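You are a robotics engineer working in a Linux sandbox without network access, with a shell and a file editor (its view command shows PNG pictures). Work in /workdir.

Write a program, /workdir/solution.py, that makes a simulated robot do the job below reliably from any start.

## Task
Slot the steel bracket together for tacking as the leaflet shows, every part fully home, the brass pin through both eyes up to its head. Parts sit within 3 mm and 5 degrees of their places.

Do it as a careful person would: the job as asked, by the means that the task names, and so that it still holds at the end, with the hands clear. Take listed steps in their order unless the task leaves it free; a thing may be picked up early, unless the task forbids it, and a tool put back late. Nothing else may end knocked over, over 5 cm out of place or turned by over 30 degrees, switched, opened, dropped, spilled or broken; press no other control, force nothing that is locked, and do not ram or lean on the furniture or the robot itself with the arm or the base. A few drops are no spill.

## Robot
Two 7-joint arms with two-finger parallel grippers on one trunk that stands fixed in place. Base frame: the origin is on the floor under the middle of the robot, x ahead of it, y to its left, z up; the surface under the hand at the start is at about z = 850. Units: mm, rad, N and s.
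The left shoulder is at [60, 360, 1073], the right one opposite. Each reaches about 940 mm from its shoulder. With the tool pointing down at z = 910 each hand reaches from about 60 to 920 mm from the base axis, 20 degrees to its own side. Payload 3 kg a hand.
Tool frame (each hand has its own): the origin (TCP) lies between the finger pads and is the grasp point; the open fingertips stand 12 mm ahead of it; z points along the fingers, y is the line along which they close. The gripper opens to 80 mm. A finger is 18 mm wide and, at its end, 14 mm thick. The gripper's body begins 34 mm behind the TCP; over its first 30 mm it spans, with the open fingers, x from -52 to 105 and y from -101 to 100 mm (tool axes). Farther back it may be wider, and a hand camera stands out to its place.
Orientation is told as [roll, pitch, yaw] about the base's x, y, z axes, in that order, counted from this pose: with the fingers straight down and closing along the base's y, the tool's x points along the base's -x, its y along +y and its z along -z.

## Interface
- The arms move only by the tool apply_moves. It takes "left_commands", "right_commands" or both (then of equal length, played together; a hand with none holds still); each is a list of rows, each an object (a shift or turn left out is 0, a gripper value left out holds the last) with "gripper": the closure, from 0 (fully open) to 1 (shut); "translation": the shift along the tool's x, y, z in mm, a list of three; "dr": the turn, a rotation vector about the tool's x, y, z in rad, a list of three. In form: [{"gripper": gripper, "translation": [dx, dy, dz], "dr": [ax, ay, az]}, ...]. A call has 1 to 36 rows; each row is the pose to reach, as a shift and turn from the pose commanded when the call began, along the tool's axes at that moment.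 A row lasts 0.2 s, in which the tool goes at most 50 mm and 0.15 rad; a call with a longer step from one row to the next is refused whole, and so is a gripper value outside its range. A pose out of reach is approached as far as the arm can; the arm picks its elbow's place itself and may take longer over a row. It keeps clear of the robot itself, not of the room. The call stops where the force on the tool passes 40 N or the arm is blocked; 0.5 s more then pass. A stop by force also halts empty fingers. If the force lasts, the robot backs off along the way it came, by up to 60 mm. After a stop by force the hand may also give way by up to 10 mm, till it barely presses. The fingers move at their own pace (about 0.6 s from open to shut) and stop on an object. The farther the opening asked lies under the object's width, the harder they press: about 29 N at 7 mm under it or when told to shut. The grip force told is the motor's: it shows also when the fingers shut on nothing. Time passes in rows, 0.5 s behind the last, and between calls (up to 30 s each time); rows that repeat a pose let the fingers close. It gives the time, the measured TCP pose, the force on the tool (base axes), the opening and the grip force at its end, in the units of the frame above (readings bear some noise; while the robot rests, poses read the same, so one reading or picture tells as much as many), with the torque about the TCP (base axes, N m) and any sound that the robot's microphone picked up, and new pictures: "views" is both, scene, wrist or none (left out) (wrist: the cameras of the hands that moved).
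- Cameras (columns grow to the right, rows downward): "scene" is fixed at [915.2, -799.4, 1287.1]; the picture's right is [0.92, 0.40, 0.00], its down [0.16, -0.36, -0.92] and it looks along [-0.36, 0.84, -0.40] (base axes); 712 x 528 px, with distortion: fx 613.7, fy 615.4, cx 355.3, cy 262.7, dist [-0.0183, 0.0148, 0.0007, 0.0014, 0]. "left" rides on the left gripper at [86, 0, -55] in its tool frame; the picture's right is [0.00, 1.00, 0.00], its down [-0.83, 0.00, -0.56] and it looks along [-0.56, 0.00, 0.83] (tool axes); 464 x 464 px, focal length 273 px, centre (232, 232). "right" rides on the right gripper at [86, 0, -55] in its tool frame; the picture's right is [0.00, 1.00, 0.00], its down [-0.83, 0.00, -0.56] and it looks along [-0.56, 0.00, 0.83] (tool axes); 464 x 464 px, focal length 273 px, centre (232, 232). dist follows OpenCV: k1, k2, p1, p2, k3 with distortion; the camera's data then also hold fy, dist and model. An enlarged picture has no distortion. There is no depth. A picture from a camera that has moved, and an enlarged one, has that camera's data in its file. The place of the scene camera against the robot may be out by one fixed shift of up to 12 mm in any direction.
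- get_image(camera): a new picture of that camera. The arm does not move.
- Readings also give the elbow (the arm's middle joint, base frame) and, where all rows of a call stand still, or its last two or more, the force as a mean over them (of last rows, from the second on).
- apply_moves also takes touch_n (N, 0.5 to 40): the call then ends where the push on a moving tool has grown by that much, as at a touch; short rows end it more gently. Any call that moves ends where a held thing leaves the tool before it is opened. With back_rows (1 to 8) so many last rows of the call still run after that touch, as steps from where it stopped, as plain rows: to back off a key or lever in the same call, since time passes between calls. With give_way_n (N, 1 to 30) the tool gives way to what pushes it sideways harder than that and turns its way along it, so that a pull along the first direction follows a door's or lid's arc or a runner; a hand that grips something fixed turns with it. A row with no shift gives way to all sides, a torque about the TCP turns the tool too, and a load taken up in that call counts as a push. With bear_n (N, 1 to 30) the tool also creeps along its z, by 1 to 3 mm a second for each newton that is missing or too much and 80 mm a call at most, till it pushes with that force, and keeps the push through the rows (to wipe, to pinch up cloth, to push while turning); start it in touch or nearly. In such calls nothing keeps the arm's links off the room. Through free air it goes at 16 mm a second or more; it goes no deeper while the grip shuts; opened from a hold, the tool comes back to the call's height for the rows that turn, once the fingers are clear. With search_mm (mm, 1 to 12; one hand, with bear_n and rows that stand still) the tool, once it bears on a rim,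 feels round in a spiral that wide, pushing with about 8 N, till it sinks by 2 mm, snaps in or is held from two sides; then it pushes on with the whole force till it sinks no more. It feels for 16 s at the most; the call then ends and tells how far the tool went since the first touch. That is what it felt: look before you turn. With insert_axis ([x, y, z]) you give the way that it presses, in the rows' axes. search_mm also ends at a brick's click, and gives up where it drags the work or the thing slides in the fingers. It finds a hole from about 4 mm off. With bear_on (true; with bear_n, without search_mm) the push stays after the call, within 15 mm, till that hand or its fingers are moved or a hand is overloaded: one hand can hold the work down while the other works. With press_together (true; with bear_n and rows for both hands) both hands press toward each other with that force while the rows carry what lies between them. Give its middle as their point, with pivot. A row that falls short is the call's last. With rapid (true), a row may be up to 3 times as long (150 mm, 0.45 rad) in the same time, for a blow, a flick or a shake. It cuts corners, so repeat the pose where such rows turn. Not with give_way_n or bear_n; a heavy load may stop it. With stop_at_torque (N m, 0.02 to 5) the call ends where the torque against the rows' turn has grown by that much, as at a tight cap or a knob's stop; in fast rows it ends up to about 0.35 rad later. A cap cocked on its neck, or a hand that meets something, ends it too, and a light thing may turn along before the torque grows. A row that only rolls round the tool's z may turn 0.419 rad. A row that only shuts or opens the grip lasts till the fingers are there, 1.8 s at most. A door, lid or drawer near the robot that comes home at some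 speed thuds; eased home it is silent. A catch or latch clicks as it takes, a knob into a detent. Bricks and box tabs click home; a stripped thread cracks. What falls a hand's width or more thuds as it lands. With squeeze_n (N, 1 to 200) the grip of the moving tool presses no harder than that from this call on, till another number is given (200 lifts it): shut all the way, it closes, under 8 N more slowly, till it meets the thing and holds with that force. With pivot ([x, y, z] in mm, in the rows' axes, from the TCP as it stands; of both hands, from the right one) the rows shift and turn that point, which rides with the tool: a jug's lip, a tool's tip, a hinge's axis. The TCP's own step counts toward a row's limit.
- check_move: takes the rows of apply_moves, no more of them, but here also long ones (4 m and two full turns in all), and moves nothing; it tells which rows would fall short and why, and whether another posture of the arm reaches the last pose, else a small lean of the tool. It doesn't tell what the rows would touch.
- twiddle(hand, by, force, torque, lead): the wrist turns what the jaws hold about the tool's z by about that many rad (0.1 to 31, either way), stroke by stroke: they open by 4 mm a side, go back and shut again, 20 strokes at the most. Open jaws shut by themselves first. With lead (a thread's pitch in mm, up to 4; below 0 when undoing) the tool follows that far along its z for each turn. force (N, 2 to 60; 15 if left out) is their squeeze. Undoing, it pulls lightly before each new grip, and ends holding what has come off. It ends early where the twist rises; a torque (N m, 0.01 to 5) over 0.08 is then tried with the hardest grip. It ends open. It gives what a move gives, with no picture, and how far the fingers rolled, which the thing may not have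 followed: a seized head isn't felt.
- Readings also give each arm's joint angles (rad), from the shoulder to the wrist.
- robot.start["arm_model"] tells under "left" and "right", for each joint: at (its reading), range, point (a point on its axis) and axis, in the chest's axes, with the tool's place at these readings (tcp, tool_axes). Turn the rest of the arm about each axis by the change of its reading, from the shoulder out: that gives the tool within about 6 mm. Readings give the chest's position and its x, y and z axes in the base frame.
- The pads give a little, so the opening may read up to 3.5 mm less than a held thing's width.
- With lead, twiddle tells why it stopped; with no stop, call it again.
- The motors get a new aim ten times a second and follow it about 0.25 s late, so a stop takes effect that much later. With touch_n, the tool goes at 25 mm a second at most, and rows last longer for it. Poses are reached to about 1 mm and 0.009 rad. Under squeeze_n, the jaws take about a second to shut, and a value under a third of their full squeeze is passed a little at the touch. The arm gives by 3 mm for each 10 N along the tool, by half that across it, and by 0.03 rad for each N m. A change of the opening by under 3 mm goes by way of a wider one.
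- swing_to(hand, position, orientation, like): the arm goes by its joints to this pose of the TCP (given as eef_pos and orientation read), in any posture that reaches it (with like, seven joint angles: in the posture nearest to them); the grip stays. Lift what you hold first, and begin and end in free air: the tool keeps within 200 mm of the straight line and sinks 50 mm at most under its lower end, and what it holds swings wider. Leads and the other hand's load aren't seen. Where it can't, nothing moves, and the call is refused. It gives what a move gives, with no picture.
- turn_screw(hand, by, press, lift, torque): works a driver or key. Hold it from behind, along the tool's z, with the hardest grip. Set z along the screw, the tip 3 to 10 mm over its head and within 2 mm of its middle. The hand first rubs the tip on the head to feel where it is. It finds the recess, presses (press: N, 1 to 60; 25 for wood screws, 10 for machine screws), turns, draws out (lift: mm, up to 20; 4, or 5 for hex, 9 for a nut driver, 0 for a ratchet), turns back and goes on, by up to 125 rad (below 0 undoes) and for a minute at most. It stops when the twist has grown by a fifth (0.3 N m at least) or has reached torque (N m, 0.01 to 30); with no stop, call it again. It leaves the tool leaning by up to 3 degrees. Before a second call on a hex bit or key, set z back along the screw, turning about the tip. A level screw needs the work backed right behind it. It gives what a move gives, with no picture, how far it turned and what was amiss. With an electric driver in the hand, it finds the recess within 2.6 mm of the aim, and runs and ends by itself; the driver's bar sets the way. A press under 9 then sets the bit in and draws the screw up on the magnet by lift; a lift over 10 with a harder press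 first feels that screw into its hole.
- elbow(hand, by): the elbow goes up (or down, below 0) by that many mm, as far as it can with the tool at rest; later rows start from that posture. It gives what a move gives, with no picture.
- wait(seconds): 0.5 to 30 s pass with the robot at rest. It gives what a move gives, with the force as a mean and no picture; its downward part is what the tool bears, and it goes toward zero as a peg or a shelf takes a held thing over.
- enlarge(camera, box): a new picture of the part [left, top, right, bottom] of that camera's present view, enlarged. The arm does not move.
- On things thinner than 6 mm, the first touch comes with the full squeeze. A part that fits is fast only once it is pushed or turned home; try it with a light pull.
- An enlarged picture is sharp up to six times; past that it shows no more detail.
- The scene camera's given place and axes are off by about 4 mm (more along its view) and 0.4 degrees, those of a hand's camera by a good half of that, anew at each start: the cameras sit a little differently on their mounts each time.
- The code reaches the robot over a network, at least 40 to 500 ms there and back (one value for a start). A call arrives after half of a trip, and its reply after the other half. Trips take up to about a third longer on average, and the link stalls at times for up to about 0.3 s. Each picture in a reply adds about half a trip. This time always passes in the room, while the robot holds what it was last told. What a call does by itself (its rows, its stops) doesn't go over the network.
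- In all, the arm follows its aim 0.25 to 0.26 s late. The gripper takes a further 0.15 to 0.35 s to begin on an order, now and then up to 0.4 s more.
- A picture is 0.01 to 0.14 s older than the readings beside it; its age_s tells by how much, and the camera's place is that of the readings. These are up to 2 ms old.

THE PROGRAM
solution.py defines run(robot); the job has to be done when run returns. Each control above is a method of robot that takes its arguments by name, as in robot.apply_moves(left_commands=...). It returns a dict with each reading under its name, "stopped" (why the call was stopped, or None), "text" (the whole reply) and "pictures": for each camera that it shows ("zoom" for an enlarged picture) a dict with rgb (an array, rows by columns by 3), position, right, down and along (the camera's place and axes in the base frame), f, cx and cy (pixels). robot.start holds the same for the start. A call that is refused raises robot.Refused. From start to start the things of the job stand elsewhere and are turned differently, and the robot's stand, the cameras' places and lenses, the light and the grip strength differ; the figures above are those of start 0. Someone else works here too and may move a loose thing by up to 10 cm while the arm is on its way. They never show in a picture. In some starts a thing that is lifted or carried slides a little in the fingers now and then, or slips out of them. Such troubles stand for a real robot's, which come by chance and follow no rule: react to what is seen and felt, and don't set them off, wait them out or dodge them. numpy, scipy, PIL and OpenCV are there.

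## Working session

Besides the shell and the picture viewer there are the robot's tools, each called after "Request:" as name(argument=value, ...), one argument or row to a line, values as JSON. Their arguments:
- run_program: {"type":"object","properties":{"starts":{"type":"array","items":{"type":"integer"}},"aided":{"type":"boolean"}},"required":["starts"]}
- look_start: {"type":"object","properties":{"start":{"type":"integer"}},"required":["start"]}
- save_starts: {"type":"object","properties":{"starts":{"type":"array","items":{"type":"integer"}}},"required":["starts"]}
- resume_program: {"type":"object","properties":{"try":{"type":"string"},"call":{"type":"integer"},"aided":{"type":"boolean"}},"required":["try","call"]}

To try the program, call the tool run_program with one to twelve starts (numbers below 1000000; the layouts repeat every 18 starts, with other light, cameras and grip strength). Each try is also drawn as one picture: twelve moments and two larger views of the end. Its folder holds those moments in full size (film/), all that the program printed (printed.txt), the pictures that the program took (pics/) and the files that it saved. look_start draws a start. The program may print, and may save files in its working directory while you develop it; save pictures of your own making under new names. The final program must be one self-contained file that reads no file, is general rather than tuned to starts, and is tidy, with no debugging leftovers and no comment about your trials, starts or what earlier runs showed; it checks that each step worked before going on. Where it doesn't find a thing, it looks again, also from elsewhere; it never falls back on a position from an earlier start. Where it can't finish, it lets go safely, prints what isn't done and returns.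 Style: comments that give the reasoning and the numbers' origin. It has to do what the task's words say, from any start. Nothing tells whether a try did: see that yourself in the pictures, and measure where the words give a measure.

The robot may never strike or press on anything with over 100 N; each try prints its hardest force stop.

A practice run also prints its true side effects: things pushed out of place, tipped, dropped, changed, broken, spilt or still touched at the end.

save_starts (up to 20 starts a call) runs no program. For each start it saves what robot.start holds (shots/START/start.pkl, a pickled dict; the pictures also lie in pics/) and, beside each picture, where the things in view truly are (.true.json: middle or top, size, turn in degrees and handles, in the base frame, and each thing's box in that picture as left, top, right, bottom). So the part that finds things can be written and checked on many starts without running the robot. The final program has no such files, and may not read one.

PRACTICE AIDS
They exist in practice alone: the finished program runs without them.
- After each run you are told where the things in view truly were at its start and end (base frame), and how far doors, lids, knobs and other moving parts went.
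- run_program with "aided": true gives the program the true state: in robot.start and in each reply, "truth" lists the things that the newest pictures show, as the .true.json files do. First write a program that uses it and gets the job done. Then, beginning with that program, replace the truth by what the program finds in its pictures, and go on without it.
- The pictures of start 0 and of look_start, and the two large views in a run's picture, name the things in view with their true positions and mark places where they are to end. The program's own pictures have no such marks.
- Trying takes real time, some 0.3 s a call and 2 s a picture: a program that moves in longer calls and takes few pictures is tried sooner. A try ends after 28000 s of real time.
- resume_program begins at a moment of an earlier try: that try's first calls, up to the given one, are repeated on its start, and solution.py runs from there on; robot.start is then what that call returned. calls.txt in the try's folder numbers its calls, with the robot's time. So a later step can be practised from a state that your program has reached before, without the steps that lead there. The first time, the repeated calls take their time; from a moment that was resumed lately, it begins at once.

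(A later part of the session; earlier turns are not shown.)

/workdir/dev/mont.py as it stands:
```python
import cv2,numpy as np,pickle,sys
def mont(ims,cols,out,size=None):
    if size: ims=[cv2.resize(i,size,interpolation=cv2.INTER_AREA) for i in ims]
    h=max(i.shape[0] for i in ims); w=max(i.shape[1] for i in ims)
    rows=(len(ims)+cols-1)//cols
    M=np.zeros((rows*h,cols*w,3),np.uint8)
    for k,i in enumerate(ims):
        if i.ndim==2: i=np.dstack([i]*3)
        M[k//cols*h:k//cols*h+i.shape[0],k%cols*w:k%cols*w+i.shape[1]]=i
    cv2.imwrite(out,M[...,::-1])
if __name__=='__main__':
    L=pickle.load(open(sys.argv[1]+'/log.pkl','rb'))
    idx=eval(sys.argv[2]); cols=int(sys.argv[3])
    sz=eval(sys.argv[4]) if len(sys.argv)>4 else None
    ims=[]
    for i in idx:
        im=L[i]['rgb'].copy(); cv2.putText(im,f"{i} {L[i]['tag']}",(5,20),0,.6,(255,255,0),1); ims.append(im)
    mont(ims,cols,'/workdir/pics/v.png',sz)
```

```bash
cd /workdir/dev; cat p7_bench.py
```

```text
# ---------------------------------------------------------------------------
# What is known of the bench, and moving and looking about it.
# ---------------------------------------------------------------------------
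HIDDEN = 0.08       # exposure under which a picture tells nothing of a thing


def in_place(part, home):
    """Whether the part sits at this pose, by a little less than the task's 3 mm and 5 degrees."""
    errors = [to_twist(inv(home @ symmetry) @ part.T) for symmetry in SYMMETRIES[part.kind]]
    counted = {"boss": [3, 4], "pin": [4, 5]}.get(part.kind, [3, 4, 5])
    return any(norm(e[:3]) < 2.6 and norm(e[counted]) < 0.075 for e in errors)


class Lost(Trouble):
    """A thing is not where it was last seen."""

    def __init__(self, thing):
        super().__init__(f"the {thing.kind} is not where it was")
        self.thing = thing


class Bench:
    def __init__(self, robot):
        self.arms = [Arm(robot, "right"), Arm(robot, "left")]
        self.rack = self.leaflet = self.fixtures = self.plate = None
        self.parts = []         # the kit without the plate, as far as it is found
        self.clutter = None     # a chart of the table's holes and stains

    def things(self, *but):
        return [t for t in [self.rack, self.leaflet, self.fixtures, self.plate] + self.parts if t and t not in but]

    def bodies(self, *but):
        return [t.body for t in self.things(self.fixtures, *but)]

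    def loose(self, kind=None):
        return [p for p in self.parts if p.seat is None and kind in (None, p.kind)]

    def seated(self, kind=None):
        return [p for p in self.parts if p.seat is not None and kind in (None, p.kind)]

    def free_seats(self, kind):
        return [seat for seat in SEATS[kind] if not any(p.seat is seat for p in self.seated(kind))]

    def riders(self, carrier):
        """The parts that go along with the plate or with the rack."""
        if carrier is self.plate:
            return self.seated()
        return [p for p in self.loose() if self.to_rack(point_of(p.middle)) < 0
                and all(p is not arm.part for arm in self.arms)]

    def carry(self, carrier, T):
        for part in self.riders(carrier):
            part.T = T @ inv(carrier.T) @ part.T
        carrier.T = T

    def to_tall_things(self, points):
        """How far points of the table are before the fixtures and before the leaflet."""
        leaflet = stance_of(self.leaflet.T)
        return np.minimum(self.to_fixtures(points), -((points - leaflet[0]) / leaflet[1]).imag)

    def to_fixtures(self, points):
        bench = stance_of(self.fixtures.T)
        return FIXTURES_X - ((points - bench[0]) / bench[1]).real

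    def to_edge(self, points):
        bench = stance_of(self.fixtures.T)
        local = (points - bench[0]) / bench[1]
        return np.minimum(local.real - EDGE_X, local.imag - EDGE_Y)

    def to_rack(self, points):
        return outside(stance_of(self.rack.T), points, RACK_HALF)

    def clearance(self, points):
        return np.min([self.to_rack(points), self.to_tall_things(points), self.to_edge(points)], axis=0)

    # -- moving --------------------------------------------------------------
    def overhead(self, arm, T):
        """T, raised till the hand and its load are 20 mm above everything in the kit."""
        top = max([t.points[:, 2].max() for t in self.parts if t is not arm.part] + [TABLE_Z + 40])
        points = hand_points(FULL_GAP)
        if arm.part:
            points = np.vstack([points, apply(arm.grip, arm.part.edges)])
        return raised(T, max(0.0, top + 20 - apply(T, points)[:, 2].min()))

    def travel(self, arm, T, **options):
        """Goes up, across and down to T, round the leaflet if need be."""
        for other in self.arms:
            if other is not arm:
                self.stand_by(other)
        start, end = self.overhead(arm, arm.aim), self.overhead(arm, T)

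        def nearer(pose):
            return shift(*-130 * level(arm.bearing(pose[:3, 3])), ) @ raised(pose, 30)
        routes = [[], [nearer(start)], [nearer(end)], [nearer(start), nearer(end)]]
        room = Room(self.things(arm.part))
        best = (-np.inf, [])
        for route in routes:
            poses = arm.path([start] + route + [end], 60)
            poses = [arm.drawn_in(p) for p in poses if p[2, 3] > min(start[2, 3], end[2, 3]) - 1]
            best = max(best, (min(room(arm, p, arm.gap) for p in poses), route), key=lambda r: r[0])
            if best[0] > 12:
                break
        route = [start] * bool(start[2, 3] > arm.aim[2, 3] + 1) + best[1] + [end] * bool(end[2, 3] > T[2, 3] + 1)
        self.expect(arm, arm.move(*route, T, **options))

    def expect(self, arm, stopped):
        """Checks after a move that the hand got there and still has its load."""
        if arm.part and arm.gap < arm.width - 4.5:
            part, arm.part = arm.part, None
            note("DROPPED", part.kind, arm.pose[:3, 3], stopped)
            # It may have dropped straight back, or into its seat.
            part.T = min([part.origin] + [self.plate.T @ seat for seat in self.free_seats(part.kind)],
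                         key=lambda T: norm(T[:2, 3] - part.place[:2]))
            arm.set_gap(min(arm.width + 10, FULL_GAP))
            raise Lost(part)
        if stopped:
            raise Trouble(f"the {arm.side} arm did not get there ({stopped})")

    def stand_by(self, arm):
        """Takes the arm up and to its own side, out of the other's way."""
        rest = tool_down(350, 1.05 * arm.shoulder[1], TABLE_Z + 300, 0)
        if norm(arm.pose[:3, 3] - rest[:3, 3]) > 30:
            above = arm.drawn_in(raised(arm.aim, max(0.0, TABLE_Z + 210 - arm.aim[2, 3])))
            self.expect(arm, arm.move(self.overhead(arm, arm.aim), above, rest))

    # -- looking -------------------------------------------------------------
    def viewpoint(self, arm, point, twist, distance, leans=(0, 0.15, 0.3, 0.45, 0.6), lowest=0.0):
        """A free pose that faces the point, the hand turned by twist from the arm's line."""
        bearing, room = arm.bearing(point), Room(self.things(arm.part))
        for further, lean in itertools.product((0, 50, 100, 150), leans):
            T = arm.facing(point, distance + further, bearing + twist, lean * level(bearing))
            if (T[2, 3] >= lowest and np.allclose(self.overhead(arm, T), T) and arm.reaches(T)
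                    and room(arm, T, FULL_GAP) >= ROOMY):
                return T
        return None

    def look(self, arm, T, points=None):
        self.travel(arm, T, rest=3, gap=None if arm.part else FULL_GAP)
        return arm.picture(points)

    def close_looks(self, thing, count):
        """Enlarged pictures from the sides that show most of the thing."""
        options, others = [], self.bodies(thing)
        for arm, twist in itertools.product(self.arms, np.arange(-2, 5) * 0.75):
            T = self.viewpoint(arm, thing.middle, np.sign(arm.mid_twist) * twist, 170)
            if T is not None:
                seen = exposure([arm.view(T)], *thing.body, others) / np.sqrt(norm(T[:3, 3] - thing.middle))
                options.append((seen * (1 if arm.calibrated else 0.5), arm, twist, T))
        pictures = []
        while options and len(pictures) < count:
            _, arm, twist, T = max(options, key=lambda option: option[0])
            options = [option for option in options if option[1] is arm and abs(option[2] - twist) > 1]
            self.calibrate(arm)
            pictures.append(self.look(arm, T, widened(thing.points, 25)))
        return pictures

    def calibrate(self, arm):
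        """Finds the camera's true seat by looking at the plate with the hand turned all round."""
        if arm.calibrated:
            return
        pictures, sign = [], np.sign(arm.mid_twist)
        for twist, distance in ((-1.4, 230), (0, 400), (0, 220), (1.5, 230), (3.0, 230)):
            T = self.viewpoint(arm, self.plate.place, sign * twist, distance)
            if T is not None:
                pictures.append(self.look(arm, T, self.plate.points))
        solved = solve_mount(pictures, self.plate.T, self.bodies(self.plate))
        note("mount", arm.side, len(pictures), solved and to_twist(solved[0]))
        if solved is None:
            raise Lost(self.plate)
        arm.mount[:], arm.calibrated = solved[0], True
        self.carry(self.plate, solved[1])

    def sight(self, pictures, thing, slide=7.0, spin=0.08):
        """Measures a resting thing anew, near where it was; None if the pictures do not show it."""
        others = self.bodies(thing)
        seen = exposure(pictures, *thing.body, others)
        if seen < (2 * HIDDEN if thing is self.plate else HIDDEN):
            return note("hidden", thing.kind, seen)
        round_ = thing.kind == "boss" and abs(thing.T[2, 2]) > 0.8
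        spans = in_plane(thing.T, UP, slide, 0 if round_ else spin)
        # From one picture, height and pitch are known better beforehand than they can be seen.
        if thing in (self.plate, self.rack):
            slack = (1, 1, 1, 1e-4, 1e-4, 1e-4)
        elif thing.kind in RAIL_LENGTH and thing.T[2, 2] > 0.8:     # it may lean in its slot
            slack = (1, 1, 0.03, 0.03, 1e-4, 1e-4)
        else:
            slack = (0.03, 0.03, 0.03, 0.002, 0.002, 0.002)
        # It is taken to have stayed unless it fits clearly better elsewhere.
        T = refine(pictures, *thing.body, others, np.maximum(spans / 7, slack))
        quality = support(pictures, thing.shape, T, others)
        moved = fit(pictures, *thing.body, others, spans, slack)
        if moved[1] > quality + 0.03:
            T, quality = moved
        note("sight", thing.kind, to_twist(inv(thing.T) @ T), quality, "exposure", seen)
        if quality < (FAINT if thing is self.rack else FOUND):
            raise Lost(thing)
        if thing in (self.plate, self.rack):
            self.carry(thing, raised(T, thing.T[2, 3] - T[2, 3]))
        else:
            thing.T = T
        return T

    def sight_load(self, arm, pictures):
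        """Measures how the part lies in the fingers: it may have slid between the pads."""
        part, T = arm.part, arm.pose @ arm.grip
        others, across = self.bodies(part), arm.pose[:3, 1]
        if exposure(pictures, *part.body, others) < HIDDEN:
            return note("load hidden", exposure(pictures, *part.body, others))
        # A sheet is seen edge on, so only its corners tell where it is between the pads. Each
        # further freedom is therefore granted only if the corners then fit clearly better.
        plane = in_plane(T, across, 1, 0)
        slack = np.where(in_plane(T, across, 1, 1) > 0, [0.25] * 3 + [0.002] * 3, [0.5] * 3 + [0.004] * 3)
        found = refine(pictures, part.shape, T, others, slack)
        best = support(pictures, part.shape, found, others, plane)
        said = ["%.2f" % best]
        for spans, lead in ((plane * (7, 7, 0, 0, 0, 0), 0.05), (plane * 7, 0.12)):
            other = fit(pictures, part.shape, T, others, spans, slack)[0]
            quality = support(pictures, part.shape, other, others, plane)
            said += [to_twist(inv(T) @ other)[[0, 2, 4]], quality]
            if quality > best + lead:
                found, best = other, quality
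        quality = support(pictures, part.shape, found, others)
        note("load", part.kind, to_twist(inv(T) @ found), quality, "|", *said)
        part.T, arm.grip = found, inv(arm.pose) @ found

    # -- finding -------------------------------------------------------------
    def sweep(self, round_):
        """Pictures of the whole table, from above all that stands on it; each round from other places."""
        aside, twist = 70 * np.exp(2.4j * round_) * (round_ > 0), 0.5 * np.sin(2.4 * round_)
        pictures = []
        for k, spot in ((1, 750 + 100j), (0, 560), (0, 620 - 300j), (0, 800 - 150j)):
            arm, spot = self.arms[k], spot + aside
            T = self.viewpoint(arm, np.array([spot.real, spot.imag, TABLE_Z]), twist, 420,
                               (-0.3, -0.15, 0, 0.15), TABLE_Z + 290)
            if T is not None:
                pictures.append(self.look(arm, T))
        return pictures

    def find_rack(self, pictures):
        spans = (8, 8, 0, 0, 0, 0.04)
        guesses = scan(pictures, SHAPES["rack"][0], TABLE_Z + BOARD, 2)
        shape = joined([t.body for t in [self.rack] + self.riders(self.rack)]) if self.rack else SHAPES["kit"]
        T, quality = best_fit(pictures, shape, [T @ half for T in guesses for half in HALF_TURNS], [], spans)
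        note("rack", T[:2, 3], heading(T), quality)
        if quality < FAINT:
            raise Trouble("the rack is not to be seen")
        T[2, 3] = TABLE_Z + BOARD
        if self.rack:
            return self.carry(self.rack, T)
        # The leaflet stands behind the rack's far end.
        others = [(shape, T)]
        guess = search(pictures, SHAPES["leaflet"], T @ shift(190, 210, -BOARD), others, (90, 45, 0, 0, 0, 0.12), 4)[0]
        leaflet, quality = fit(pictures, SHAPES["leaflet"], guess, others, spans)
        note("leaflet", to_twist(inv(T) @ leaflet), quality)
        if quality < FAINT:
            raise Trouble("the leaflet is not to be seen")
        self.rack, self.leaflet, self.fixtures = Thing("rack", T), Thing("leaflet", leaflet), Thing("fixtures", T)
        self.parts = [Thing(kind, T @ slot) for kind, slot in RACKED]

    def find_plate(self, pictures):
        shape = joined([t.body for t in [self.plate] + self.seated()]) if self.plate else SHAPES["plate"]
        guesses = [T for T in scan(pictures, SHAPES["plate"][0], TABLE_Z + SLAB, 5)
                   if self.to_rack(point_of(T[:2, 3])) > 40][:3]
        if self.seated():
            guesses += [T @ HALF_TURNS[1] for T in guesses]
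        others = self.bodies(self.plate, *self.seated())
        T, quality = best_fit(pictures, shape, guesses, others, (8, 8, 0, 0, 0, 0.04))
        note("plate", T is not None and T[:2, 3], quality)
        if quality < FOUND + 0.1:
            raise Trouble("the foot plate is not to be seen")
        self.plate = self.plate or Thing("plate", T)
        self.carry(self.plate, flat(*T[:2, 3], TABLE_Z + SLAB, heading(T)))

    def missing(self):
        return [kind for kind, count in COUNT.items() for _ in range(count - sum(p.kind == kind for p in self.parts))]

    def find_strays(self, pictures):
        """Looks closely at each bright thing that is not accounted for, till all parts are."""
        if not self.missing():
            return
        knot, bright = knots(pictures, self.bodies(), TABLE_Z + (20 if "boss" in self.missing() else 10))
        cells = CHART[..., 0] + 1j * CHART[..., 1]
        beside_leaflet = np.abs(apply(inv(self.leaflet.T), chart_points(0))[..., 0]) > 210
        allowed = (self.to_edge(cells) > -10) & (self.to_tall_things(cells) > np.where(beside_leaflet, -100, 8))
        score = 2 * knot
        if "boss" in self.missing():    # one that stands shows a ring, 21 mm above what it stands on
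            raised_floor = np.minimum(outside(stance_of(self.plate.T), cells), self.to_rack(cells)) < 8
            score += np.maximum(*(likeness(pictures, SHAPES["boss"][0], TABLE_Z + z)[0] * where
                                  for z, where in ((21, 1), (30, raised_floor))))
        for cell in peaks(score * bright * allowed, 22, 12):
            if not self.missing():
                break
            if any(p.shape[0].distance(p.T, np.r_[CHART[cell], p.middle[2]][None], 12)[0] < 12
                   for p in self.loose()):
                continue
            on_plate, on_rack = outside(stance_of(self.plate.T), cells[cell]), self.to_rack(cells[cell])
            floors = [TABLE_Z + height for height, there in (
                (0, min(on_plate, on_rack) > -5), (SLAB, on_plate < 12), (BOARD, on_rack < 12)) if there]
            dummy = Thing("boss", shift(*CHART[cell], floors[-1] + TAB))
            if set(self.missing()) != {"boss"}:
                dummy.edges = widened(dummy.edges, np.array([35, 35, 0]))
            close = self.close_looks(dummy, 2)
            found = [(kind, *recognise(close, kind, CHART[cell], floors, self.bodies())) for kind in set(self.missing())]
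            kind, T, quality = max(found, key=lambda f: f[2])
            note("stray", CHART[cell], len(close), kind, T[:3, 3], T[:3, 2], quality)
            if quality > FOUND + 0.07:
                self.parts.append(Thing(kind, T))
        if self.missing():
            raise Trouble(f"a {self.missing()[0]} is not to be seen")

    def examine(self, part):
        """Looks for the part near its pose from two sides, and notes whether it is in a seat or is missing."""
        pictures, others = self.close_looks(part, 2), self.bodies(part)
        spans = (18, 2, 2, 0, 0, 0) if part.kind == "pin" and part.place[2] > TABLE_Z + 60 else (9, 9, 9, 0, 0, 0)
        T = search(pictures, part.shape, part.T, others, spans, 1.5)[0]
        part.T, quality = fit(pictures, part.shape, T, others, (2, 2, 2, 0.06, 0.06, 0.06), (1, 1, 1, 0.05, 0.05, 0.05))
        part.seat = None
        note("examined", part.kind, part.T[:3, 3], part.T[:3, 2], quality)
        if quality < FOUND:
            return self.parts.remove(part)
        for seat in self.free_seats(part.kind):
            if in_place(part, self.plate.T @ seat):
                part.seat = seat

    def survey(self, doubtful=()):
        """Finds the rack and the plate, looks again at the doubtful parts, and finds those that are missing."""
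        for round_ in range(3):
            pictures = self.sweep(round_)
            try:
                self.find_rack(pictures)
                before = self.plate and self.plate.T
                self.find_plate(pictures)
                self.calibrate(self.arms[0])
                self.sight([p for p in pictures if p.mount is self.arms[0].mount], self.rack, 8, 0.03)
                self.clutter = knots(pictures, self.bodies(), TABLE_Z)[0]
                if before is not None and norm(before - self.plate.T) > 15:
                    # A boss may have gone along with the plate, or have been pushed by it.
                    self.parts = [p for p in self.parts if p not in self.loose("boss")]
                for part in doubtful:
                    if part in self.parts:
                        self.examine(part)
                return self.find_strays(pictures)
            except Trouble as trouble:
                note("survey:", trouble)
                if round_ == 2:
                    raise
```

```bash
cd /workdir/dev; cat p8_job.py
```

```text
# ---------------------------------------------------------------------------
# The job.
# ---------------------------------------------------------------------------
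# Where a part waits for its last measurement, in its seat's frame: about 8 mm short of the
# first touch. A gusset's back meets the outer rib, so it comes down 4 mm farther out.
WAITING = {"web": (0, 0, 16), "rib": (0, 0, 58), "gusset": (4, 0, 18), "boss": (0, 0, 16),
           "deck": (0, 0, 17), "lug": (0, 0, 16), "pin": (-56, 0, 0)}


class Job(Bench):
    margin = 0.0    # asked of the plate's place on top of the usual, once that has proved too tight

    # -- taking and leaving --------------------------------------------------
    def grasp(self, thing, plan):
        arm = plan.arm
        self.calibrate(arm)
        thing.T = plan.turned
        self.travel(arm, self.overhead(arm, thing.T @ inv(plan.grip)), gap=opening(plan.width), rest=3)
        self.sight([arm.picture(widened(thing.points, 12))], thing)
        take = thing.T @ inv(plan.grip)
        if arm.move(self.overhead(arm, take), take, step=8, touch_n=6, rest=1):
            note("touched on the way down", to_twist(inv(take) @ arm.pose), arm.force)
            raise Lost(thing)
        arm.set_gap(0)
        note("gripped", thing.kind, arm.gap, to_twist(inv(take) @ arm.pose), arm.force)
        # The pads give, so the gap may read up to 3.5 mm under the part's width.
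        if not -4 < arm.gap - plan.width < 2.5:
            arm.set_gap(opening(plan.width))
            raise Lost(thing)
        arm.part, arm.width, thing.origin = thing, plan.width, thing.T
        # The jaws square the part up to themselves.
        x, _, z, _, pitch, _ = to_twist(inv(arm.pose) @ thing.T @ inv(plan.grip))
        arm.grip = shift(x, 0, z) @ turn(y=pitch) @ plan.grip

    def pick(self, thing, plan):
        arm = plan.arm
        self.grasp(thing, plan)
        clear = arm.aim
        if thing.kind == "pin" and any(norm(lug.middle - thing.middle) < 35 for lug in self.seated("lug")):
            clear = thing.T @ shift(-50) @ inv(thing.T) @ arm.aim    # it is caught in an eye
            self.expect(arm, arm.move(clear, step=4, touch_n=10))
        self.expect(arm, arm.move(self.overhead(arm, clear), step=15))

    def release(self, arm):
        arm.part = None
        arm.set_gap(min(arm.width + 10, FULL_GAP))
        self.expect(arm, arm.move(raised(arm.aim, 25), self.overhead(arm, raised(arm.aim, 50)), step=15, rest=3))

    def set_down(self, arm, goal, resting):
        """Lowers the load to the goal till it touches; it will then lie as `resting`."""
        part = arm.part
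        self.travel(arm, raised(goal, 20) @ inv(arm.grip), rest=3)
        self.sight_load(arm, [arm.picture(widened(part.points, 15))])
        if part.kind in RAIL_LENGTH and goal[2, 2] > 0.8:     # it has to find the gap between its rails
            self.lower(arm, goal, 0, 22)
        else:
            put = goal @ inv(arm.grip)
            arm.move(raised(put, 10), raised(put, -9), step=2.5, touch_n=3)
            self.expect(arm, None)
        note("set down", part.kind, to_twist(inv(goal) @ part.T))
        self.release(arm)
        part.T = resting
        self.sight([arm.picture(widened(part.points, 15))], part, 10, 0.15)

    # -- putting in ----------------------------------------------------------
    def home(self, kind, seat, pictures):
        """The seat's pose as these pictures show it. Lugs and pin follow the deck, which has play."""
        T = self.sight(pictures, self.plate)
        if kind in ("lug", "pin"):
            deck = self.seated("deck")[0]
            seen = self.sight(pictures, deck, 2.5 if T is not None else 7, 0.02)
            if T is None or seen is not None:
                yaw = heading(self.plate.T) + wrap(heading(deck.T) - heading(self.plate.T), PI)
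                T = flat(*deck.place, yaw) @ inv(deck.seat)
        return (self.plate.T if T is None else T) @ seat

    def measure(self, arm, seat):
        """The seat and the load in pictures from one pose, so that the camera's errors cancel."""
        pictures = [arm.picture(), arm.picture(widened(arm.part.points, 10))]
        self.sight_load(arm, pictures[1:])
        return self.home(arm.part.kind, seat, pictures[:1])

    def approach(self, arm, seat):
        """Goes above the seat, by way of a look past the load if that hides the plate from there."""
        def above():
            return self.overhead(arm, self.plate.T @ seat @ shift(*WAITING[arm.part.kind]) @ inv(arm.grip))

        def shown(T):
            return exposure([arm.view(T)], *self.plate.body, self.bodies(self.plate, arm.part))
        if shown(above()) < 2.5 * HIDDEN:
            room = Room(self.things(arm.part))
            poses = [self.overhead(arm, raised(above() @ shift(x, y), 20)) for x in (0, -50) for y in (-80, 80)]
            poses = [T for T in poses if arm.reaches(T) and room(arm, T, arm.gap) > 15]
            if poses:
                self.sight([self.look(arm, max(poses, key=shown))], self.plate)
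        self.travel(arm, above(), rest=3)

    def insert(self, arm, seat, turned):
        """Brings the load home in the seat, turned as given (both in the plate's frame), and lets go."""
        part = arm.part
        out, _, height = WAITING[part.kind]
        self.approach(arm, turned)
        home = self.measure(arm, turned)
        for _ in range(2):
            T = home @ shift(out, 0, height) @ inv(arm.grip)
            self.expect(arm, arm.move(raised(T, max(0.0, arm.aim[2, 3] - T[2, 3])), T, step=8, touch_n=6, rest=3))
            home = self.measure(arm, turned)
            if self.slide_pin(arm, home) if part.kind == "pin" else self.lower(arm, home, out, height):
                return self.leave(arm, seat, home)
            back = home[:3, :3] @ [out, 0, height] - (part.place - home[:3, 3])
            self.expect(arm, arm.move(shift(*back * ((1, 1, 0) if part.kind == "pin" else UP)) @ arm.aim, step=8))
        raise Trouble(f"the {part.kind} does not go home")

    def lower(self, arm, home, out, height):
        """Lowers the load into its slots, feeling round if it meets their rim. True if it is down."""
        def tool(x, z):
            return home @ shift(x, 0, z) @ inv(arm.grip)

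        def left():
            self.expect(arm, None)
            return arm.part.place[2] - home[2, 3]
        stopped = arm.move(tool(out, height - 4), tool(out / 10, height - 6), tool(0, -9), step=2.5, touch_n=7)
        note("touch", left(), to_twist(inv(home) @ arm.part.T), arm.force, bool(stopped))
        if left() > 2.5:
            arm.play([arm.aim] * 2, bear_n=14, search_mm=3, insert_axis=(-arm.aim[2, :3]).tolist())
            note("search", to_twist(inv(home) @ arm.part.T), arm.force, str(arm.reply["stopped"])[25:90])
        # On the rim it would stand 6 mm or more too high.
        return left() < 3.5

    def slide_pin(self, arm, home):
        """Slides the pin along its axis, less hard than would push the bracket away. True if it is in."""
        stopped = arm.move(home @ inv(arm.grip), step=2.5, touch_n=6, rest=2)
        self.expect(arm, None)
        note("pin", to_twist(inv(home) @ arm.part.T), arm.force, bool(stopped))
        return norm(arm.part.place - home[:3, 3]) < 3

    def nudge_pin(self, arm, pin, seat):
        """Looks at the pin from the side, and pushes its head on to the lug. Returns the seat's pose.

        The shut fingers push and do not grip, since a gripped pin would drag the lugs over.
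        """
        tool = shift(z=5) @ turn(*to_twist(inv(arm.grip))[3:])
        tips = apply(tool, hand_points(0))
        tool = shift(-PIN_HEAD - tips[np.abs(tips[:, 2]) < 7, 0].max()) @ tool
        for beyond in (0.5, 1.2, 1.9, None):
            pictures = self.close_looks(pin, 2)
            home = self.home("pin", seat, pictures)
            self.sight(pictures, pin, 7, 0.03)
            short = -apply(inv(home), pin.place)[0]
            note("pin short", short)
            # At 9 mm short, its point is out of the far eye.
            if beyond is None or not 1.2 < short < 9:
                return home
            behind = home @ shift(-short - 6) @ tool
            self.travel(arm, self.overhead(arm, behind), gap=0)
            self.expect(arm, arm.move(behind, step=8, touch_n=6, rest=2))
            arm.move(home @ shift(beyond) @ tool, step=1.5, touch_n=4, rest=2)
            pin.T = home
            self.expect(arm, arm.move(behind, self.overhead(arm, behind), step=15))

    def leave(self, arm, seat, home):
        """Lets go of a part that feels home, and checks by eye that it is."""
        part = arm.part
        dragged = (part.place - home[:3, 3]) * [1, 1, 0]
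        if norm(dragged) > 3:   # the feeling round has taken the plate along
            self.carry(self.plate, shift(*dragged) @ self.plate.T)
        turned = min((seat @ symmetry for symmetry in SYMMETRIES[part.kind]),
                     key=lambda T: norm(inv(self.plate.T @ T)[:3, :3] @ part.T[:3, :3] - np.eye(3)))
        part.T, arm.part = self.plate.T @ turned, None
        try:
            self.release(arm)
            if part.kind == "pin":
                home = self.nudge_pin(arm, part, turned)
            else:
                part.T = home = self.home(part.kind, turned, [arm.picture()])
                if self.sight([arm.picture(widened(part.points, 10))], part, 4, 0.03) is None:
                    self.sight(self.close_looks(part, 1), part, 4, 0.03)
        except Lost:
            raise Lost(part)
        note("seated", part.kind, to_twist(inv(home) @ part.T))
        if not in_place(part, home):
            raise Lost(part)
        part.seat = seat
        if part.kind != "deck":
            part.T = home

    # -- making room ---------------------------------------------------------
    def shortfall(self, stances):
        """How far the plate is from where an upright hand gets both each loose part and its seat."""
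        # Hand and wrist stand out some 130 mm from the plate's middle, whichever way they are turned.
        worst = 130 - self.to_tall_things(stances[..., 0])
        if self.loose("gusset"):    # at the outer ribs and the gussets, the hand's body reaches to these corners
            corners = [x * point.real + y * point.imag * 1j for point in (145 + 32j, 105 + 101j)
                       for x in (-1, 1) for y in (-1, 1)]
            worst = np.maximum(worst, 12 - self.to_fixtures(placed(stances, corners)).min(-1))
        for part in self.loose():
            seats = placed(stances, [point_of(seat[:2, 3]) for seat in SEATS[part.kind]])
            far = np.array([np.abs(seats - point_of(arm.shoulder)) for arm in self.arms])
            if part.kind == "boss":     # these two can be laid down on the way, and so change hands
                far = far.min(0).max(-1)
            elif part.kind == "pin":
                far = far.max(-1).min(0) + 50
            else:
                to_part = np.array([arm.distance(part.place) for arm in self.arms])
                far = far[to_part <= max(EASY_REACH, to_part.min())].max(-1).min(0)
            worst = np.maximum(worst, far - EASY_REACH)
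        return worst + self.margin

    def plan_leg(self, leg):
        """The arm and the angles of towing_pose that suit this leg best, or None."""
        way = self.plate.T[:3, :2] @ [leg[1].real, leg[1].imag]
        # A hook's roll lifts the other finger 7 mm clear.
        choices = ((np.arange(-5, 6) * 0.2, [0.52], (PI, 0), (-0.085, 0.085)) if leg[2]
                   else ([0], (0.1, 0.3, 0.5), (PI, 0), [0]))
        options = []
        for arm, angles in itertools.product(self.arms, itertools.product(*choices)):
            T = towing_pose(self.plate.T, leg, *angles)
            poses = [raised(T, 60)] + [shift(*(s * way)) @ T for s in (0, 0.33, 0.67, 1)]
            if arm.reaches(*poses):
                # With the forearm in line with the tool the wrist has to spin to keep the pose.
                cost = abs(angles[0]) + angles[1] + 0.4 * (angles[2] == 0) + 0.3 * (not arm.calibrated) + 5 * max(
                    0, *(arm.posture(p)[1] @ p[:3, 2] - 0.8 for p in poses))
                options.append((cost, arm, angles, poses))
        now = stance_of(self.plate.T)
        room = Room(self.things(self.plate, *(b for b in self.loose("boss") if outside(now, point_of(b.place)) < 25)),
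                    table=False)
        for _, arm, angles, poses in sorted(options, key=lambda option: option[0]):
            if all(room(arm, p, FULL_GAP) > 6 for p in poses):
                return arm, angles
        return None

    def plan_tow(self):
        """The first leg with its arm and angles, and the plate's whole track; None if it may or must stay."""
        now = stance_of(self.plate.T)
        least = self.clearance(placed(now, PLATE_RIM)).min()
        if self.seated("boss") or (self.shortfall(now) < 0 and least > 10):
            return None
        planned = functools.lru_cache(lambda k: self.plan_leg(LEGS[k]))
        bosses = np.array([point_of(boss.place) for boss in self.loose("boss")])
        tracks, chosen = now[None, None], np.zeros((1, 0), int)
        # A beam search: every leg is tried on the 200 best tracks so far.
        for _ in range(8):
            n, k = np.indices((len(tracks), len(LEGS))).reshape(2, -1)
            (middle, spin), (points, ways, hooks) = tracks[n, -1].T, LEGS[k].T
            points, slack = middle + spin * points, 0.8 * hooks.real
            # The hand leans against the way, and gains up to 110 mm of reach if that is outward.
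            fine = np.any([np.abs(out) < EASY_REACH + 110 * np.cos(np.maximum(np.abs(np.angle(-spin * ways / out)) - slack, 0))
                           for out in (points - point_of(arm.shoulder) for arm in self.arms)], axis=0)
            fine &= (hooks != 0) | (self.to_rack(points) > 45)
            if chosen.size:
                fine &= np.isin(chosen[n, 0], [first for first in np.unique(chosen[:, 0]) if planned(first)])
            n, k = n[fine], k[fine]
            legs = towed(tracks[n, -1], LEGS[k])
            room = self.clearance(placed(legs, PLATE_RIM)).min(-1)
            fine = room.min(1) > min(20, least - 2)
            tracks, chosen = np.concatenate([tracks[n], legs], axis=1)[fine], np.c_[chosen[n], k][fine]
            lack = np.maximum(self.shortfall(tracks[:, -1]) + 15, 30 - room[fine, -1])
            in_the_way = (outside(tracks[:, :, None], bosses).min(1) < 30).sum(1)
            order = np.argsort(np.maximum(lack, -20) + 100 * in_the_way + 10 * LEGS[chosen, 2].real.sum(1))
            for i in order[lack[order] < 0]:
                if planned(chosen[i, 0]):
                    return (LEGS[chosen[i, 0]], *planned(chosen[i, 0])), tracks[i]
            cells = np.round(tracks[order, -1] * [1 / 15, 4])
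            keep = order[np.sort(np.unique(cells, axis=0, return_index=True)[1])[:200]]
            tracks, chosen = tracks[keep], chosen[keep]
        return None

    def tow(self, leg, arm, angles):
        """Slides the plate along one leg."""
        self.calibrate(arm)
        note("hook", arm.side, np.round(leg), np.array(angles))
        self.travel(arm, self.overhead(arm, towing_pose(self.plate.T, leg, *angles)), gap=FULL_GAP, rest=3)
        self.sight([arm.picture()], self.plate)
        T, before = towing_pose(self.plate.T, leg, *angles), stance_of(self.plate.T)
        # The plate slides under 5 to 8 N; about twice that keeps a hook in its hole.
        options = dict(bear_n=13, insert_axis=(-T[2, :3]).tolist()) if leg[2] else {}
        self.expect(arm, arm.move(self.overhead(arm, T), raised(T, 4 if leg[2] else 0), step=8, touch_n=6))
        if leg[2]:
            arm.play([arm.aim] * 6, **options)
            if T[2, 3] - arm.pose[2, 3] < 3:    # a corner of the fingertip is on the rim
                note("rim", T[2, 3] - arm.pose[2, 3])
                arm.play([arm.aim] * 2, search_mm=4, **options)
        note("hooked", T[2, 3] - arm.pose[2, 3], arm.force)
        start, idle = point_of(arm.pose[:2, 3]), 0 if leg[2] else 7
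        way = before[1] * leg[1] * (1 + idle / abs(leg[1]))
        # The plate's edge lifts a rake by some 2 mm, so that is aimed at the table once it bears.
        low = raised(arm.aim, 0 if leg[2] else TABLE_Z + 0.5 - apply(arm.pose, hand_points(FULL_GAP))[:, 2].min())
        stopped = arm.move(*(shift(s * way.real, s * way.imag) @ low for s in (12 / abs(way), 1)), step=5, **options)
        note("towed", T[2, 3] - arm.pose[2, 3], arm.force, stopped)
        share = max(0, abs(point_of(arm.pose[:2, 3]) - start) - idle) / abs(leg[1])
        self.carry(self.plate, pose_of(towed(before, leg * [1, share, 1])[-1], TABLE_Z + SLAB))
        self.expect(arm, arm.move(raised(arm.aim, 15), self.overhead(arm, raised(arm.aim, 80)), step=20, rest=3))
        try:
            self.sight([arm.picture()], self.plate, 20, 0.2)
        except Lost:    # the fingers slipped on the way
            note("tow slipped")
            T = self.viewpoint(arm, self.plate.place, 0, 350)
            self.find_plate([arm.picture() if T is None else self.look(arm, T)])

    def free_spots(self, boss, track, margin):
        """Spots of the table for the boss, this far from other things and the plate's track; the best first."""
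        spots = CHART[::5, ::5, 0] + 1j * CHART[::5, ::5, 1]
        free = (self.clearance(spots) > margin) & (outside(track[:, None, None], spots).min(0) > margin + 12)
        for other in self.loose():
            free &= np.abs(spots - point_of(other.middle)) > (40 if other is boss else margin + 25)
        # It is best where an upright hand can take it on to the plate, and not on one of the table's holes.
        onward = np.min([np.maximum(np.abs(spots - point_of(arm.shoulder)), abs(track[-1, 0] - point_of(arm.shoulder)))
                         for arm in self.arms], axis=0)
        awkward = np.maximum(onward + 25 - EASY_REACH, 115 - self.to_tall_things(spots))
        clutter = np.where(self.clutter > 0, self.clutter, 0.03)
        clutter = cv2.dilate(clutter, np.ones((15, 15)))[::5, ::5]
        cost = np.abs(spots - point_of(boss.place)) + 30 * np.maximum(awkward, 0) + 3000 * clutter
        found = []
        for spot in spots[free][np.argsort(cost[free])]:
            if all(abs(spot - other) > 50 for other in found):
                found.append(spot)
                yield np.array([spot.real, spot.imag, TABLE_Z])

    def park(self, boss, track):
        """Stands the boss upright on the table, clear of the plate's track."""
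        def stand(thing, spot):
            # It would tip at 0.6 rad, so one that lay on its side may be let go 0.25 aslant.
            goals = [shift(*spot) @ turn(z=yaw) @ shift(z=8 * abs(tilt)) @ turn(y=tilt) @ shift(z=TAB)
                     for yaw in np.arange(24) * PI / 12 for tilt in ([0] if thing.T[2, 2] > 0.8 else [-0.25, 0.25])]
            return plan_transfer(self.arms, thing, goals, self.things(boss))
        for spot in itertools.islice(self.free_spots(boss, track, 32), 6):
            plan = stand(boss, spot)
            if plan:
                note("park", plan.arm.side, plan.cost, spot, lean_of(plan.turned @ inv(plan.grip)))
                self.pick(boss, plan)
                return self.set_down(plan.arm, plan.goal, shift(*spot + TAB * UP))
        # With no room for a leaning hand, it is first laid in the open, its top toward the arm.
        for spot in itertools.islice(self.free_spots(boss, track, 50), 6):
            bearing = min(self.arms, key=lambda arm: arm.distance(spot)).bearing(spot)
            for off in (0, 0.7, -0.7):
                lying = flat(*spot + 12 * UP, bearing + off) @ turn(y=-PI / 2)
                plan = stand(Thing("boss", lying), spot) and plan_transfer(
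                    self.arms, boss, [lying @ symmetry for symmetry in SYMMETRIES["boss"]], self.things(boss),
                    HOLDS["boss"] + BOSS_BY_ITS_ENDS)
                if plan:
                    note("park lying", plan.arm.side, plan.cost, spot, plan.width)
                    self.pick(boss, plan)
                    return self.set_down(plan.arm, plan.goal, lying)
        raise Trouble("there is no way to move a boss aside")

    def make_room(self):
        """Gets the plate within reach, and the bosses off it and out of its way."""
        for _ in range(14):
            leg, track = self.plan_tow() or (None, stance_of(self.plate.T)[None])
            # A boss is 12 mm in radius; the fingers that take it need some 15 more.
            bosses = [b for b in self.loose("boss") if outside(track, point_of(b.place)).min() < (25 if leg else 16)]
            if bosses:
                self.park(min(bosses, key=lambda b: min(arm.distance(b.place) for arm in self.arms)), track)
            elif leg:
                self.tow(*leg)
            else:
                return
        raise Trouble("the plate could not be brought within reach")

    def relay_pin(self, pin, goals):
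        """The leaflet leaves no room to take the pin by its head, so it first goes onto empty rails."""
        best = None
        for (kind, slot), half in itertools.product(RACKED[:5], HALF_TURNS):
            # On the rails' edges the head's axis lies 22 mm above the board, the point 5 mm lower.
            goal = self.rack.T @ shift(*slot[:2, 3], 22) @ half @ shift(-13.5)
            resting = Thing("pin", goal @ shift(z=-0.3) @ turn(y=0.11))
            onward = plan_transfer(self.arms, resting, goals, self.things(pin))
            first = onward and plan_transfer(self.arms, pin, [goal], self.things(pin), PIN_BY_ITS_ENDS)
            if first and (best is None or first.cost + onward.cost < best[0]):
                best = (first.cost + onward.cost, first, resting.T)
        if best is None:
            raise Trouble("no hand gets at the pin")
        _, plan, resting = best
        self.pick(pin, plan)
        self.set_down(plan.arm, plan.goal, resting)

    # -- the leaflet, step by step -------------------------------------------
    def install(self, kind):
        self.make_room()
        seats = [(seat, seat @ symmetry) for seat in self.free_seats(kind) for symmetry in SYMMETRIES[kind]]
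        goals = [self.plate.T @ turned for _, turned in seats]
        plans = [(plan_transfer(self.arms, part, goals, self.things(part)), part) for part in self.loose(kind)]
        plans = [p for p in plans if p[0]]
        if not plans:
            part = self.loose(kind)[0]
            if kind == "pin":
                return self.relay_pin(part, goals)
            if kind == "boss":
                return self.park(part, stance_of(self.plate.T)[None])
            self.margin = 15 - (self.shortfall(stance_of(self.plate.T)) - self.margin)
            if self.plan_tow():
                return None
            raise Trouble(f"no hand can bring a {kind} to its seat")
        plan, part = min(plans, key=lambda p: p[0].cost)
        note("PLAN", kind, plan.arm.side, plan.cost, lean_of(plan.goal @ inv(plan.grip)))
        self.pick(part, plan)
        self.insert(plan.arm, *next(s for s, goal in zip(seats, goals) if goal is plan.goal))

    def recover(self, trouble):
        """Empties the hands, then finds out how things stand."""
        for arm in self.arms:
            if arm.part:
                self.set_down(arm, arm.part.origin, arm.part.origin)
        self.survey([trouble.thing] if isinstance(trouble, Lost) else [])

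    def to_do(self):
        return [kind for kind, count in COUNT.items() for _ in range(count - len(self.seated(kind)))]

    def assemble(self):
        setbacks, trouble = 0, Trouble("nothing is known yet")
        while trouble or self.to_do():
            try:
                if trouble:
                    self.recover(trouble)
                    trouble = None
                else:
                    self.install(self.to_do()[0])
            except Trouble as new:
                note("SETBACK", new)
                setbacks, trouble = setbacks + 1, new
                if setbacks > SETBACKS:
                    raise
        for arm in self.arms:
            self.stand_by(arm)


SETBACKS = 6
```

```bash
cd /workdir/dev; cat rec.py dbg.py mock.py x2.py ed.py
```

```text
# ---- development only: records every picture
import pickle as _pk
LOG=[]; TAG=['']; JOB=[]; LAST=[None]; NOTES=[]
def _fmt(v):
    if isinstance(v,np.ndarray): return np.array2string(v,max_line_width=200,formatter={'float_kind':lambda x:('%.3f'%x if abs(x)<.1 else '%.1f'%x)})
    if isinstance(v,(float,np.floating)): return '%.2f'%v
    return str(v)
def note(*a):
    NOTES.append(f'[{len(LOG)-1}] '+' '.join(map(_fmt,a)))
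class Proxy:
    def __init__(s,r): s._r=r
    def __getattr__(s,n):
        v=getattr(s._r,n)
        if not callable(v) or isinstance(v,type): return v
        def f(**k):
            LAST[0]=v(**k); return LAST[0]
        return f
CENTRE={'web':(0,0,25),'rib':(0,0,25),'gusset':(1,0,18.25),'lug':(0,0,18.25),'deck':(0,0,4),'boss':(0,0,3.25),'pin':(13.5,0,0),'plate':(0,0,-4)}
_old_picture=Arm.picture
def _picture(self,points=None):
    p=_old_picture(self,points)
    g=p.given; p.index=len(LOG)
    tr=(LAST[0] or {}).get('truth'); tr=tr['things'] if isinstance(tr,dict) else tr
    LOG.append(dict(rgb=p.rgb,position=g[:3,3],right=g[:3,0],down=g[:3,1],along=g[:3,2],f=p.f,cx=p.centre[0],cy=p.centre[1],T=self.pose,gap=self.gap,cam=self.side,tag=TAG[0],mount=self.mount.copy(),bias=self.bias.copy(),keys=list(LAST[0] or ()),
        things=[(t.kind,t.T.copy(),t is self.part) for t in JOB[0].things()] if JOB else [],truth=tr,time=(LAST[0] or {}).get('time_s')))
    if tr and self.part:
        c=apply(self.part.T,CENTRE[self.part.kind]); ts=[t for t in tr if self.part.kind in t['name']]
        if ts:
            t=min(ts,key=lambda t:norm(c-t['centre'])); e=(np.array(t['centre'])-c)@self.pose[:3,:3]
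            if norm(e[[0,2]])>1.5 or (t['tilt']>1 and self.part.kind!='pin'): note('   TRUE in tool frame',e,'tilt',t['tilt'])
    return p
Arm.picture=_picture
def save_log():
    open('notes.txt','w').write('\n'.join(NOTES)+'\n'); _pk.dump(LOG,open('log.pkl','wb'))
import pickle,sys,glob
import numpy as np
np.set_printoptions(precision=3,suppress=True,linewidth=170)
for f in sorted(glob.glob('/workdir/dev/p[0-9]_*.py')): exec(compile(open(f).read(),f,'exec'))
from mont import mont
def overlay(p,bodies,others=(),k=1,dots=True):
    im=cv2.resize(p.rgb,None,fx=k,fy=k,interpolation=cv2.INTER_CUBIC) if k!=1 else p.rgb.copy()
    for i,(sh,T) in enumerate(bodies):
        e=Edges(p,sh,T,list(others)+[b for j,b in enumerate(bodies) if j!=i])
        if len(e.points)<1: continue
        d,m=e.match(.25)
        for uv,mm in zip(e.uv,m):
            cv2.circle(im,tuple(int(v) for v in np.round((uv*k-.5)*16)),14,(0,255,0) if mm>.4 else (255,0,0),-1,cv2.LINE_AA,4)
    return im
def rectified(p,T,xr,yr,s,gridstep=10):
    xs=np.arange(xr[0],xr[1],1/s); ys=np.arange(yr[1],yr[0],-1/s)
    X,Y=np.meshgrid(xs,ys); uv=p.project(apply(T,np.stack([X,Y,0*X],-1)))
    im=p.sample(uv,p.rgb).copy(); g=im.copy()
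    for x in np.arange(np.ceil(xr[0]/gridstep)*gridstep,xr[1],gridstep):
        u=int(round((x-xr[0])*s)); cv2.line(g,(u,0),(u,9999),(0,255,255)); cv2.putText(im,'%d'%x,(u+1,10),0,.33,(255,255,0))
    for y in np.arange(np.ceil(yr[0]/gridstep)*gridstep,yr[1],gridstep):
        v=int(round((yr[1]-y)*s)); cv2.line(g,(0,v),(9999,v),(0,255,255)); cv2.putText(im,'%d'%y,(1,v-1),0,.33,(255,255,0))
    return (im*.8+g*.2).astype(np.uint8)
def load(run):
    import glob
    d=glob.glob('/workdir/runs/%03d_*'%run)[0]
    return pickle.load(open(d+'/log.pkl','rb'))
def pic(L,i,mount=None):
    d=L[i]; p=Picture(d,d['mount'] if mount is None else mount); p.tool=d['T']; p.blockers=[(fingers(round(d['gap']))+HAND[:1],d['T'])]
    return p
def note(*a): print(*a)
def L_(run,n): return pickle.load(open(f'/workdir/runs/{run:03d}_start{n}/log.pkl','rb'))
def show(ims,cols,size=(420,420)): mont(ims,cols,'/workdir/pics/v.png',size)
def bodies_of(L,i,*but): return [(SHAPES[k],t) for k,t,_ in L[i]['things'] if k not in but+('fixtures',)]
def truth(L,i,name): return [t for t in L[i]['truth'] or [] if name in t['name']]
# kinematic dry run of the planner on the saved layouts
from dbg import *
import json,time,traceback
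NOTES=[]
def _f(v): return np.array2string(v,precision=1,suppress_small=True) if isinstance(v,np.ndarray) else ('%.2f'%v if isinstance(v,(float,np.floating)) else str(v))
def note(*a): NOTES.append(' '.join(map(_f,a)))
import dbg; dbg.note=note
class R: pass
def truth_of(n):
    out={}
    for f in glob.glob(f'/workdir/shots/{n}/pics/*.true.json'):
        d=json.load(open(f)); d=d['things'] if isinstance(d,dict) else d
        for t in d: out[t['name'],tuple(t['centre'])]=t
    return list(out.values())
try: LEAF=pickle.load(open('/workdir/dev/leaf.pkl','rb'))
except Exception: LEAF={17:shift(190,218,-12)}
import os; SIGN=int(os.environ.get('SIGN',1))
def setup(n,rng=None):
    r=R(); r.start=pickle.load(open(f'/workdir/shots/{n}/start.pkl','rb')); self=Job(r)
    tr=truth_of(n); get=lambda k:[t for t in tr if k in t['name']]
    yaw=np.radians(get('web')[0]['yaw']); pin=get('pin')[0]
    T=flat(*pin['centre'][:2],862,yaw)@shift(-72.5,-147)
    self.rack=Thing('rack',T); self.leaflet=Thing('leaflet',T@LEAF.get(n,shift(190,190,-12))); self.fixtures=Thing('fixtures',T); self.clutter=np.zeros(CHART.shape[:2])
    t=get('foot')[0]; self.plate=Thing('plate',flat(*t['centre'][:2],858,np.radians(t['yaw'])))
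    self.parts=[Thing(k,T@t) for k,t in RACKED]
    for t in get('boss'):
        if t['tilt']>45: self.parts.append(Thing('boss',flat(*t['centre'][:2],862,np.radians(t['yaw'])+SIGN*PI/2)@turn(y=-PI/2)@shift(z=-3.5)))
        else: self.parts.append(Thing('boss',shift(*t['centre'])@shift(z=-3.5)))
    assert len(get('boss'))==2,n
    return self
STAT=dict(rows=0,worst=99,reach=0)
JOB=[]
def play(self,poses,gap=None,pressing=False,**o):
    job=JOB[0]
    if gap is not None and gap>0: self.gap=gap
    if gap==0: self.gap=job.want-1
    if 'bear_n' not in o and 'touch_n' not in o and CHECK:
        room=Room(job.things(self.part))
        for T in poses:
            r=room(self,T,self.gap); s=min(self.posture(T)[2:3])
            if r<0 and norm(T[:3,3]-self.pose[:3,3])>1 and not job.towing: NOTES.append('!! room %.1f at %s'%(r,T[:3,3].round())); STAT['worst']=min(STAT['worst'],r)
            if s<-4: NOTES.append('!! reach %.1f at %s'%(s,T[:3,3].round())); STAT['reach']=min(STAT['reach'],s)
    STAT['rows']+=len(poses)+3
    self.pose=self.aim=poses[-1]; self.reply={'stopped':None}
    if self.part: self.part.T=self.pose@self.grip
import os; CHECK=bool(os.environ.get("CHECK"))
Arm.play=play; Arm.picture=lambda self,points=None:None
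Bench.sight=lambda self,p,thing,*a,**k: thing.T
Bench.sight_load=lambda *a,**k:None
def cal(self,arm): arm.calibrated=True
Bench.calibrate=cal
_pick=Job.grasp
def pick(self,thing,plan): self.want=plan.width; _pick(self,thing,plan)
Job.grasp=pick
_tow=Job.tow
def tow(self,*a):
    self.towing=True; _tow(self,*a); self.towing=False
Job.tow=tow; Job.towing=False
def lower(self,arm,home,*a): arm.play([home@inv(arm.grip)],touch_n=1); return True
Job.lower=Job.slide_pin=lower
Job.bare=lambda s,spot:True
def dry(job,verbose=False):
    JOB[:]=[job]; NOTES.clear(); STAT.update(rows=0,worst=99,reach=0); t0=time.time(); err=''
    job.arms[0].calibrated=True
    try:
        for kind,count in COUNT.items():
            while len(job.seated(kind))<count:
                job.install(kind)
                if sum(n.startswith('set down') for n in NOTES)>6: raise Trouble('loop')
    except Trouble as e: err=repr(e)
    if verbose: print('\n'.join(n for n in NOTES if n.split()[0] in('PLAN','park','hook','!!','relay')))
    c=lambda k:sum(n.startswith(k) for n in NOTES)
    costs=[float(n.split()[3]) for n in NOTES if n.startswith('PLAN')]
    return f"{len(job.seated())} tows {c('hook ')} parks {c('park')} left {sum(' left' in n for n in NOTES if n.startswith('PLAN'))} maxcost {max(costs or [0]):.0f} plate {job.plate.place[:2].round()} {STAT['rows']*.2:.0f}s room {STAT['worst']:.0f} reach {STAT['reach']:.0f} cpu {time.time()-t0:.0f} {err}"
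if __name__=='__main__':
    for n in eval(sys.argv[1]): print(n,dry(setup(n),len(sys.argv)>2),flush=True)
# ---- development only: how do fallen parts come to rest
def run(robot):
    job=Job(Proxy(robot)); JOB[:]=[job]; arm=job.arms[0]
    def tr(cam='right'):
        t=robot.get_image(camera=cam)['truth']; return t['things'] if isinstance(t,dict) else t
    job.stand_by(job.arms[1]); arm.move(tool_down(480,-20,1150,0),rest=2); T0=tr()+tr('scene')
    seed=int(abs(robot.start['right_eef_pos'][0]*10+robot.start['right_wrist_force'][0]*100)); rng=np.random.default_rng(seed)
    web=[t for t in T0 if 'web' in t['name']][0]; pin=[t for t in T0 if 'pin' in t['name']][0]
    R=flat(*pin['centre'][:2],862,np.radians(web['yaw']))@shift(-72.5,-147)
    job.rack=Thing('rack',R); job.leaflet=Thing('leaflet',R@shift(190,195,-12)); job.fixtures=Thing('fixtures',R)
    t=[t for t in T0 if 'foot' in t['name']][0]; job.plate=Thing('plate',flat(*t['centre'][:2],858,np.radians(t['yaw'])))
    job.parts=[Thing(k,R@t) for k,t in RACKED]; job.calibrate(arm)
    a,b=rng.integers(5),5+rng.integers(4); out=[]; n=0
    def where(part,near):
        ts=[t for t in tr() if part.kind in t['name']]; known=[apply(p.T,CENTRE[p.kind]) for p in job.parts if p is not part]
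        ts=[t for t in ts if min(norm(k-t['centre']) for k in known)>6]
        if not ts: return None
        t=min(ts,key=lambda t:norm(near[:2]-t['centre'][:2])); return t
    def say(tag,part,origin):
        near=arm.pose[:3,3].copy(); arm.part=None; arm.set_gap(80); job.look(arm,job.viewpoint(arm,np.r_[near[:2],870],0,260)); t=where(part,near)
        if t: out.append(f"{tag} {part.kind} d={((np.array(t['centre'])-near)@R[:3,:3])[:2].round()} h{t['centre'][2]-850:.0f} yaw{t['yaw']-web['yaw']:.0f} t{t['tilt']}")
        else: out.append(f'{tag} {part.kind} unseen')
        job.parts.remove(part)
    for i,part in enumerate(list(job.parts)):
        if not (i<=a or 5<=i<=b): continue
        try:
            plan=plan_transfer([arm],part,[part.T],job.things(part)); job.grasp(part,plan); take=arm.aim; top=job.overhead(arm,take)
            side=R@shift(-40+70*(n%4),-260-90*(n//4))@inv(R); n+=1
            away=shift(*(apply(side,R[:3,3])-top[:3,3])[:2])@top; slipped=False
            for rep in range(1 if i in(a,b) else 4):
                for name,T,step in (('lift',top,15),('out',away,40),('back',top,40),('down',raised(take,3),8))[:1 if i in(a,b) else 2 if rep==3 else 4]:
                    s=arm.move(T,step=step,rest=2)
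                    if arm.gap<2: say(f'REAL@{name}{rep} z{arm.pose[2,3]:.0f} {str(s)[:17]}',part,take); slipped=True; break
                    if name=='out':
                        t=where(part,arm.pose[:3,3]); e=apply(inv(arm.pose),t['centre'])-apply(arm.grip,CENTRE[part.kind])
                        if norm(e)>2.2 or t['tilt']>1: out.append(f'slide {part.kind} {rep} {e.round(1)} t{t["tilt"]}')
                if slipped: break
                if name=='down':
                    arm.move(raised(take,-6),step=2.5,touch_n=4); arm.part=None; arm.set_gap(22); arm.move(take); arm.set_gap(0); arm.part=part
            if not slipped:
                if i in(a,b): arm.move(shift(*R[:3,1]*rng.uniform(-3,3))@top)
                arm.part=None; arm.set_gap(12); say('rack' if i in(a,b) else 'table',part,take)
        except Trouble as e: out.append(f'{part.kind} {e}'[:60]); arm.part=None; arm.set_gap(22); arm.move(raised(arm.aim,60))
    print('; '.join(out)); save_log()
def sub(f,a,b):
    s=open(f).read(); assert s.count(a)==1,(f,a[:60],s.count(a)); open(f,'w').write(s.replace(a,b))
def between(f,a,b,new):
    s=open(f).read(); assert s.count(a)==1,(f,a,s.count(a)); i=s.index(a); j=s.index(b,i+1); open(f,'w').write(s[:i]+new+s[j:])
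```

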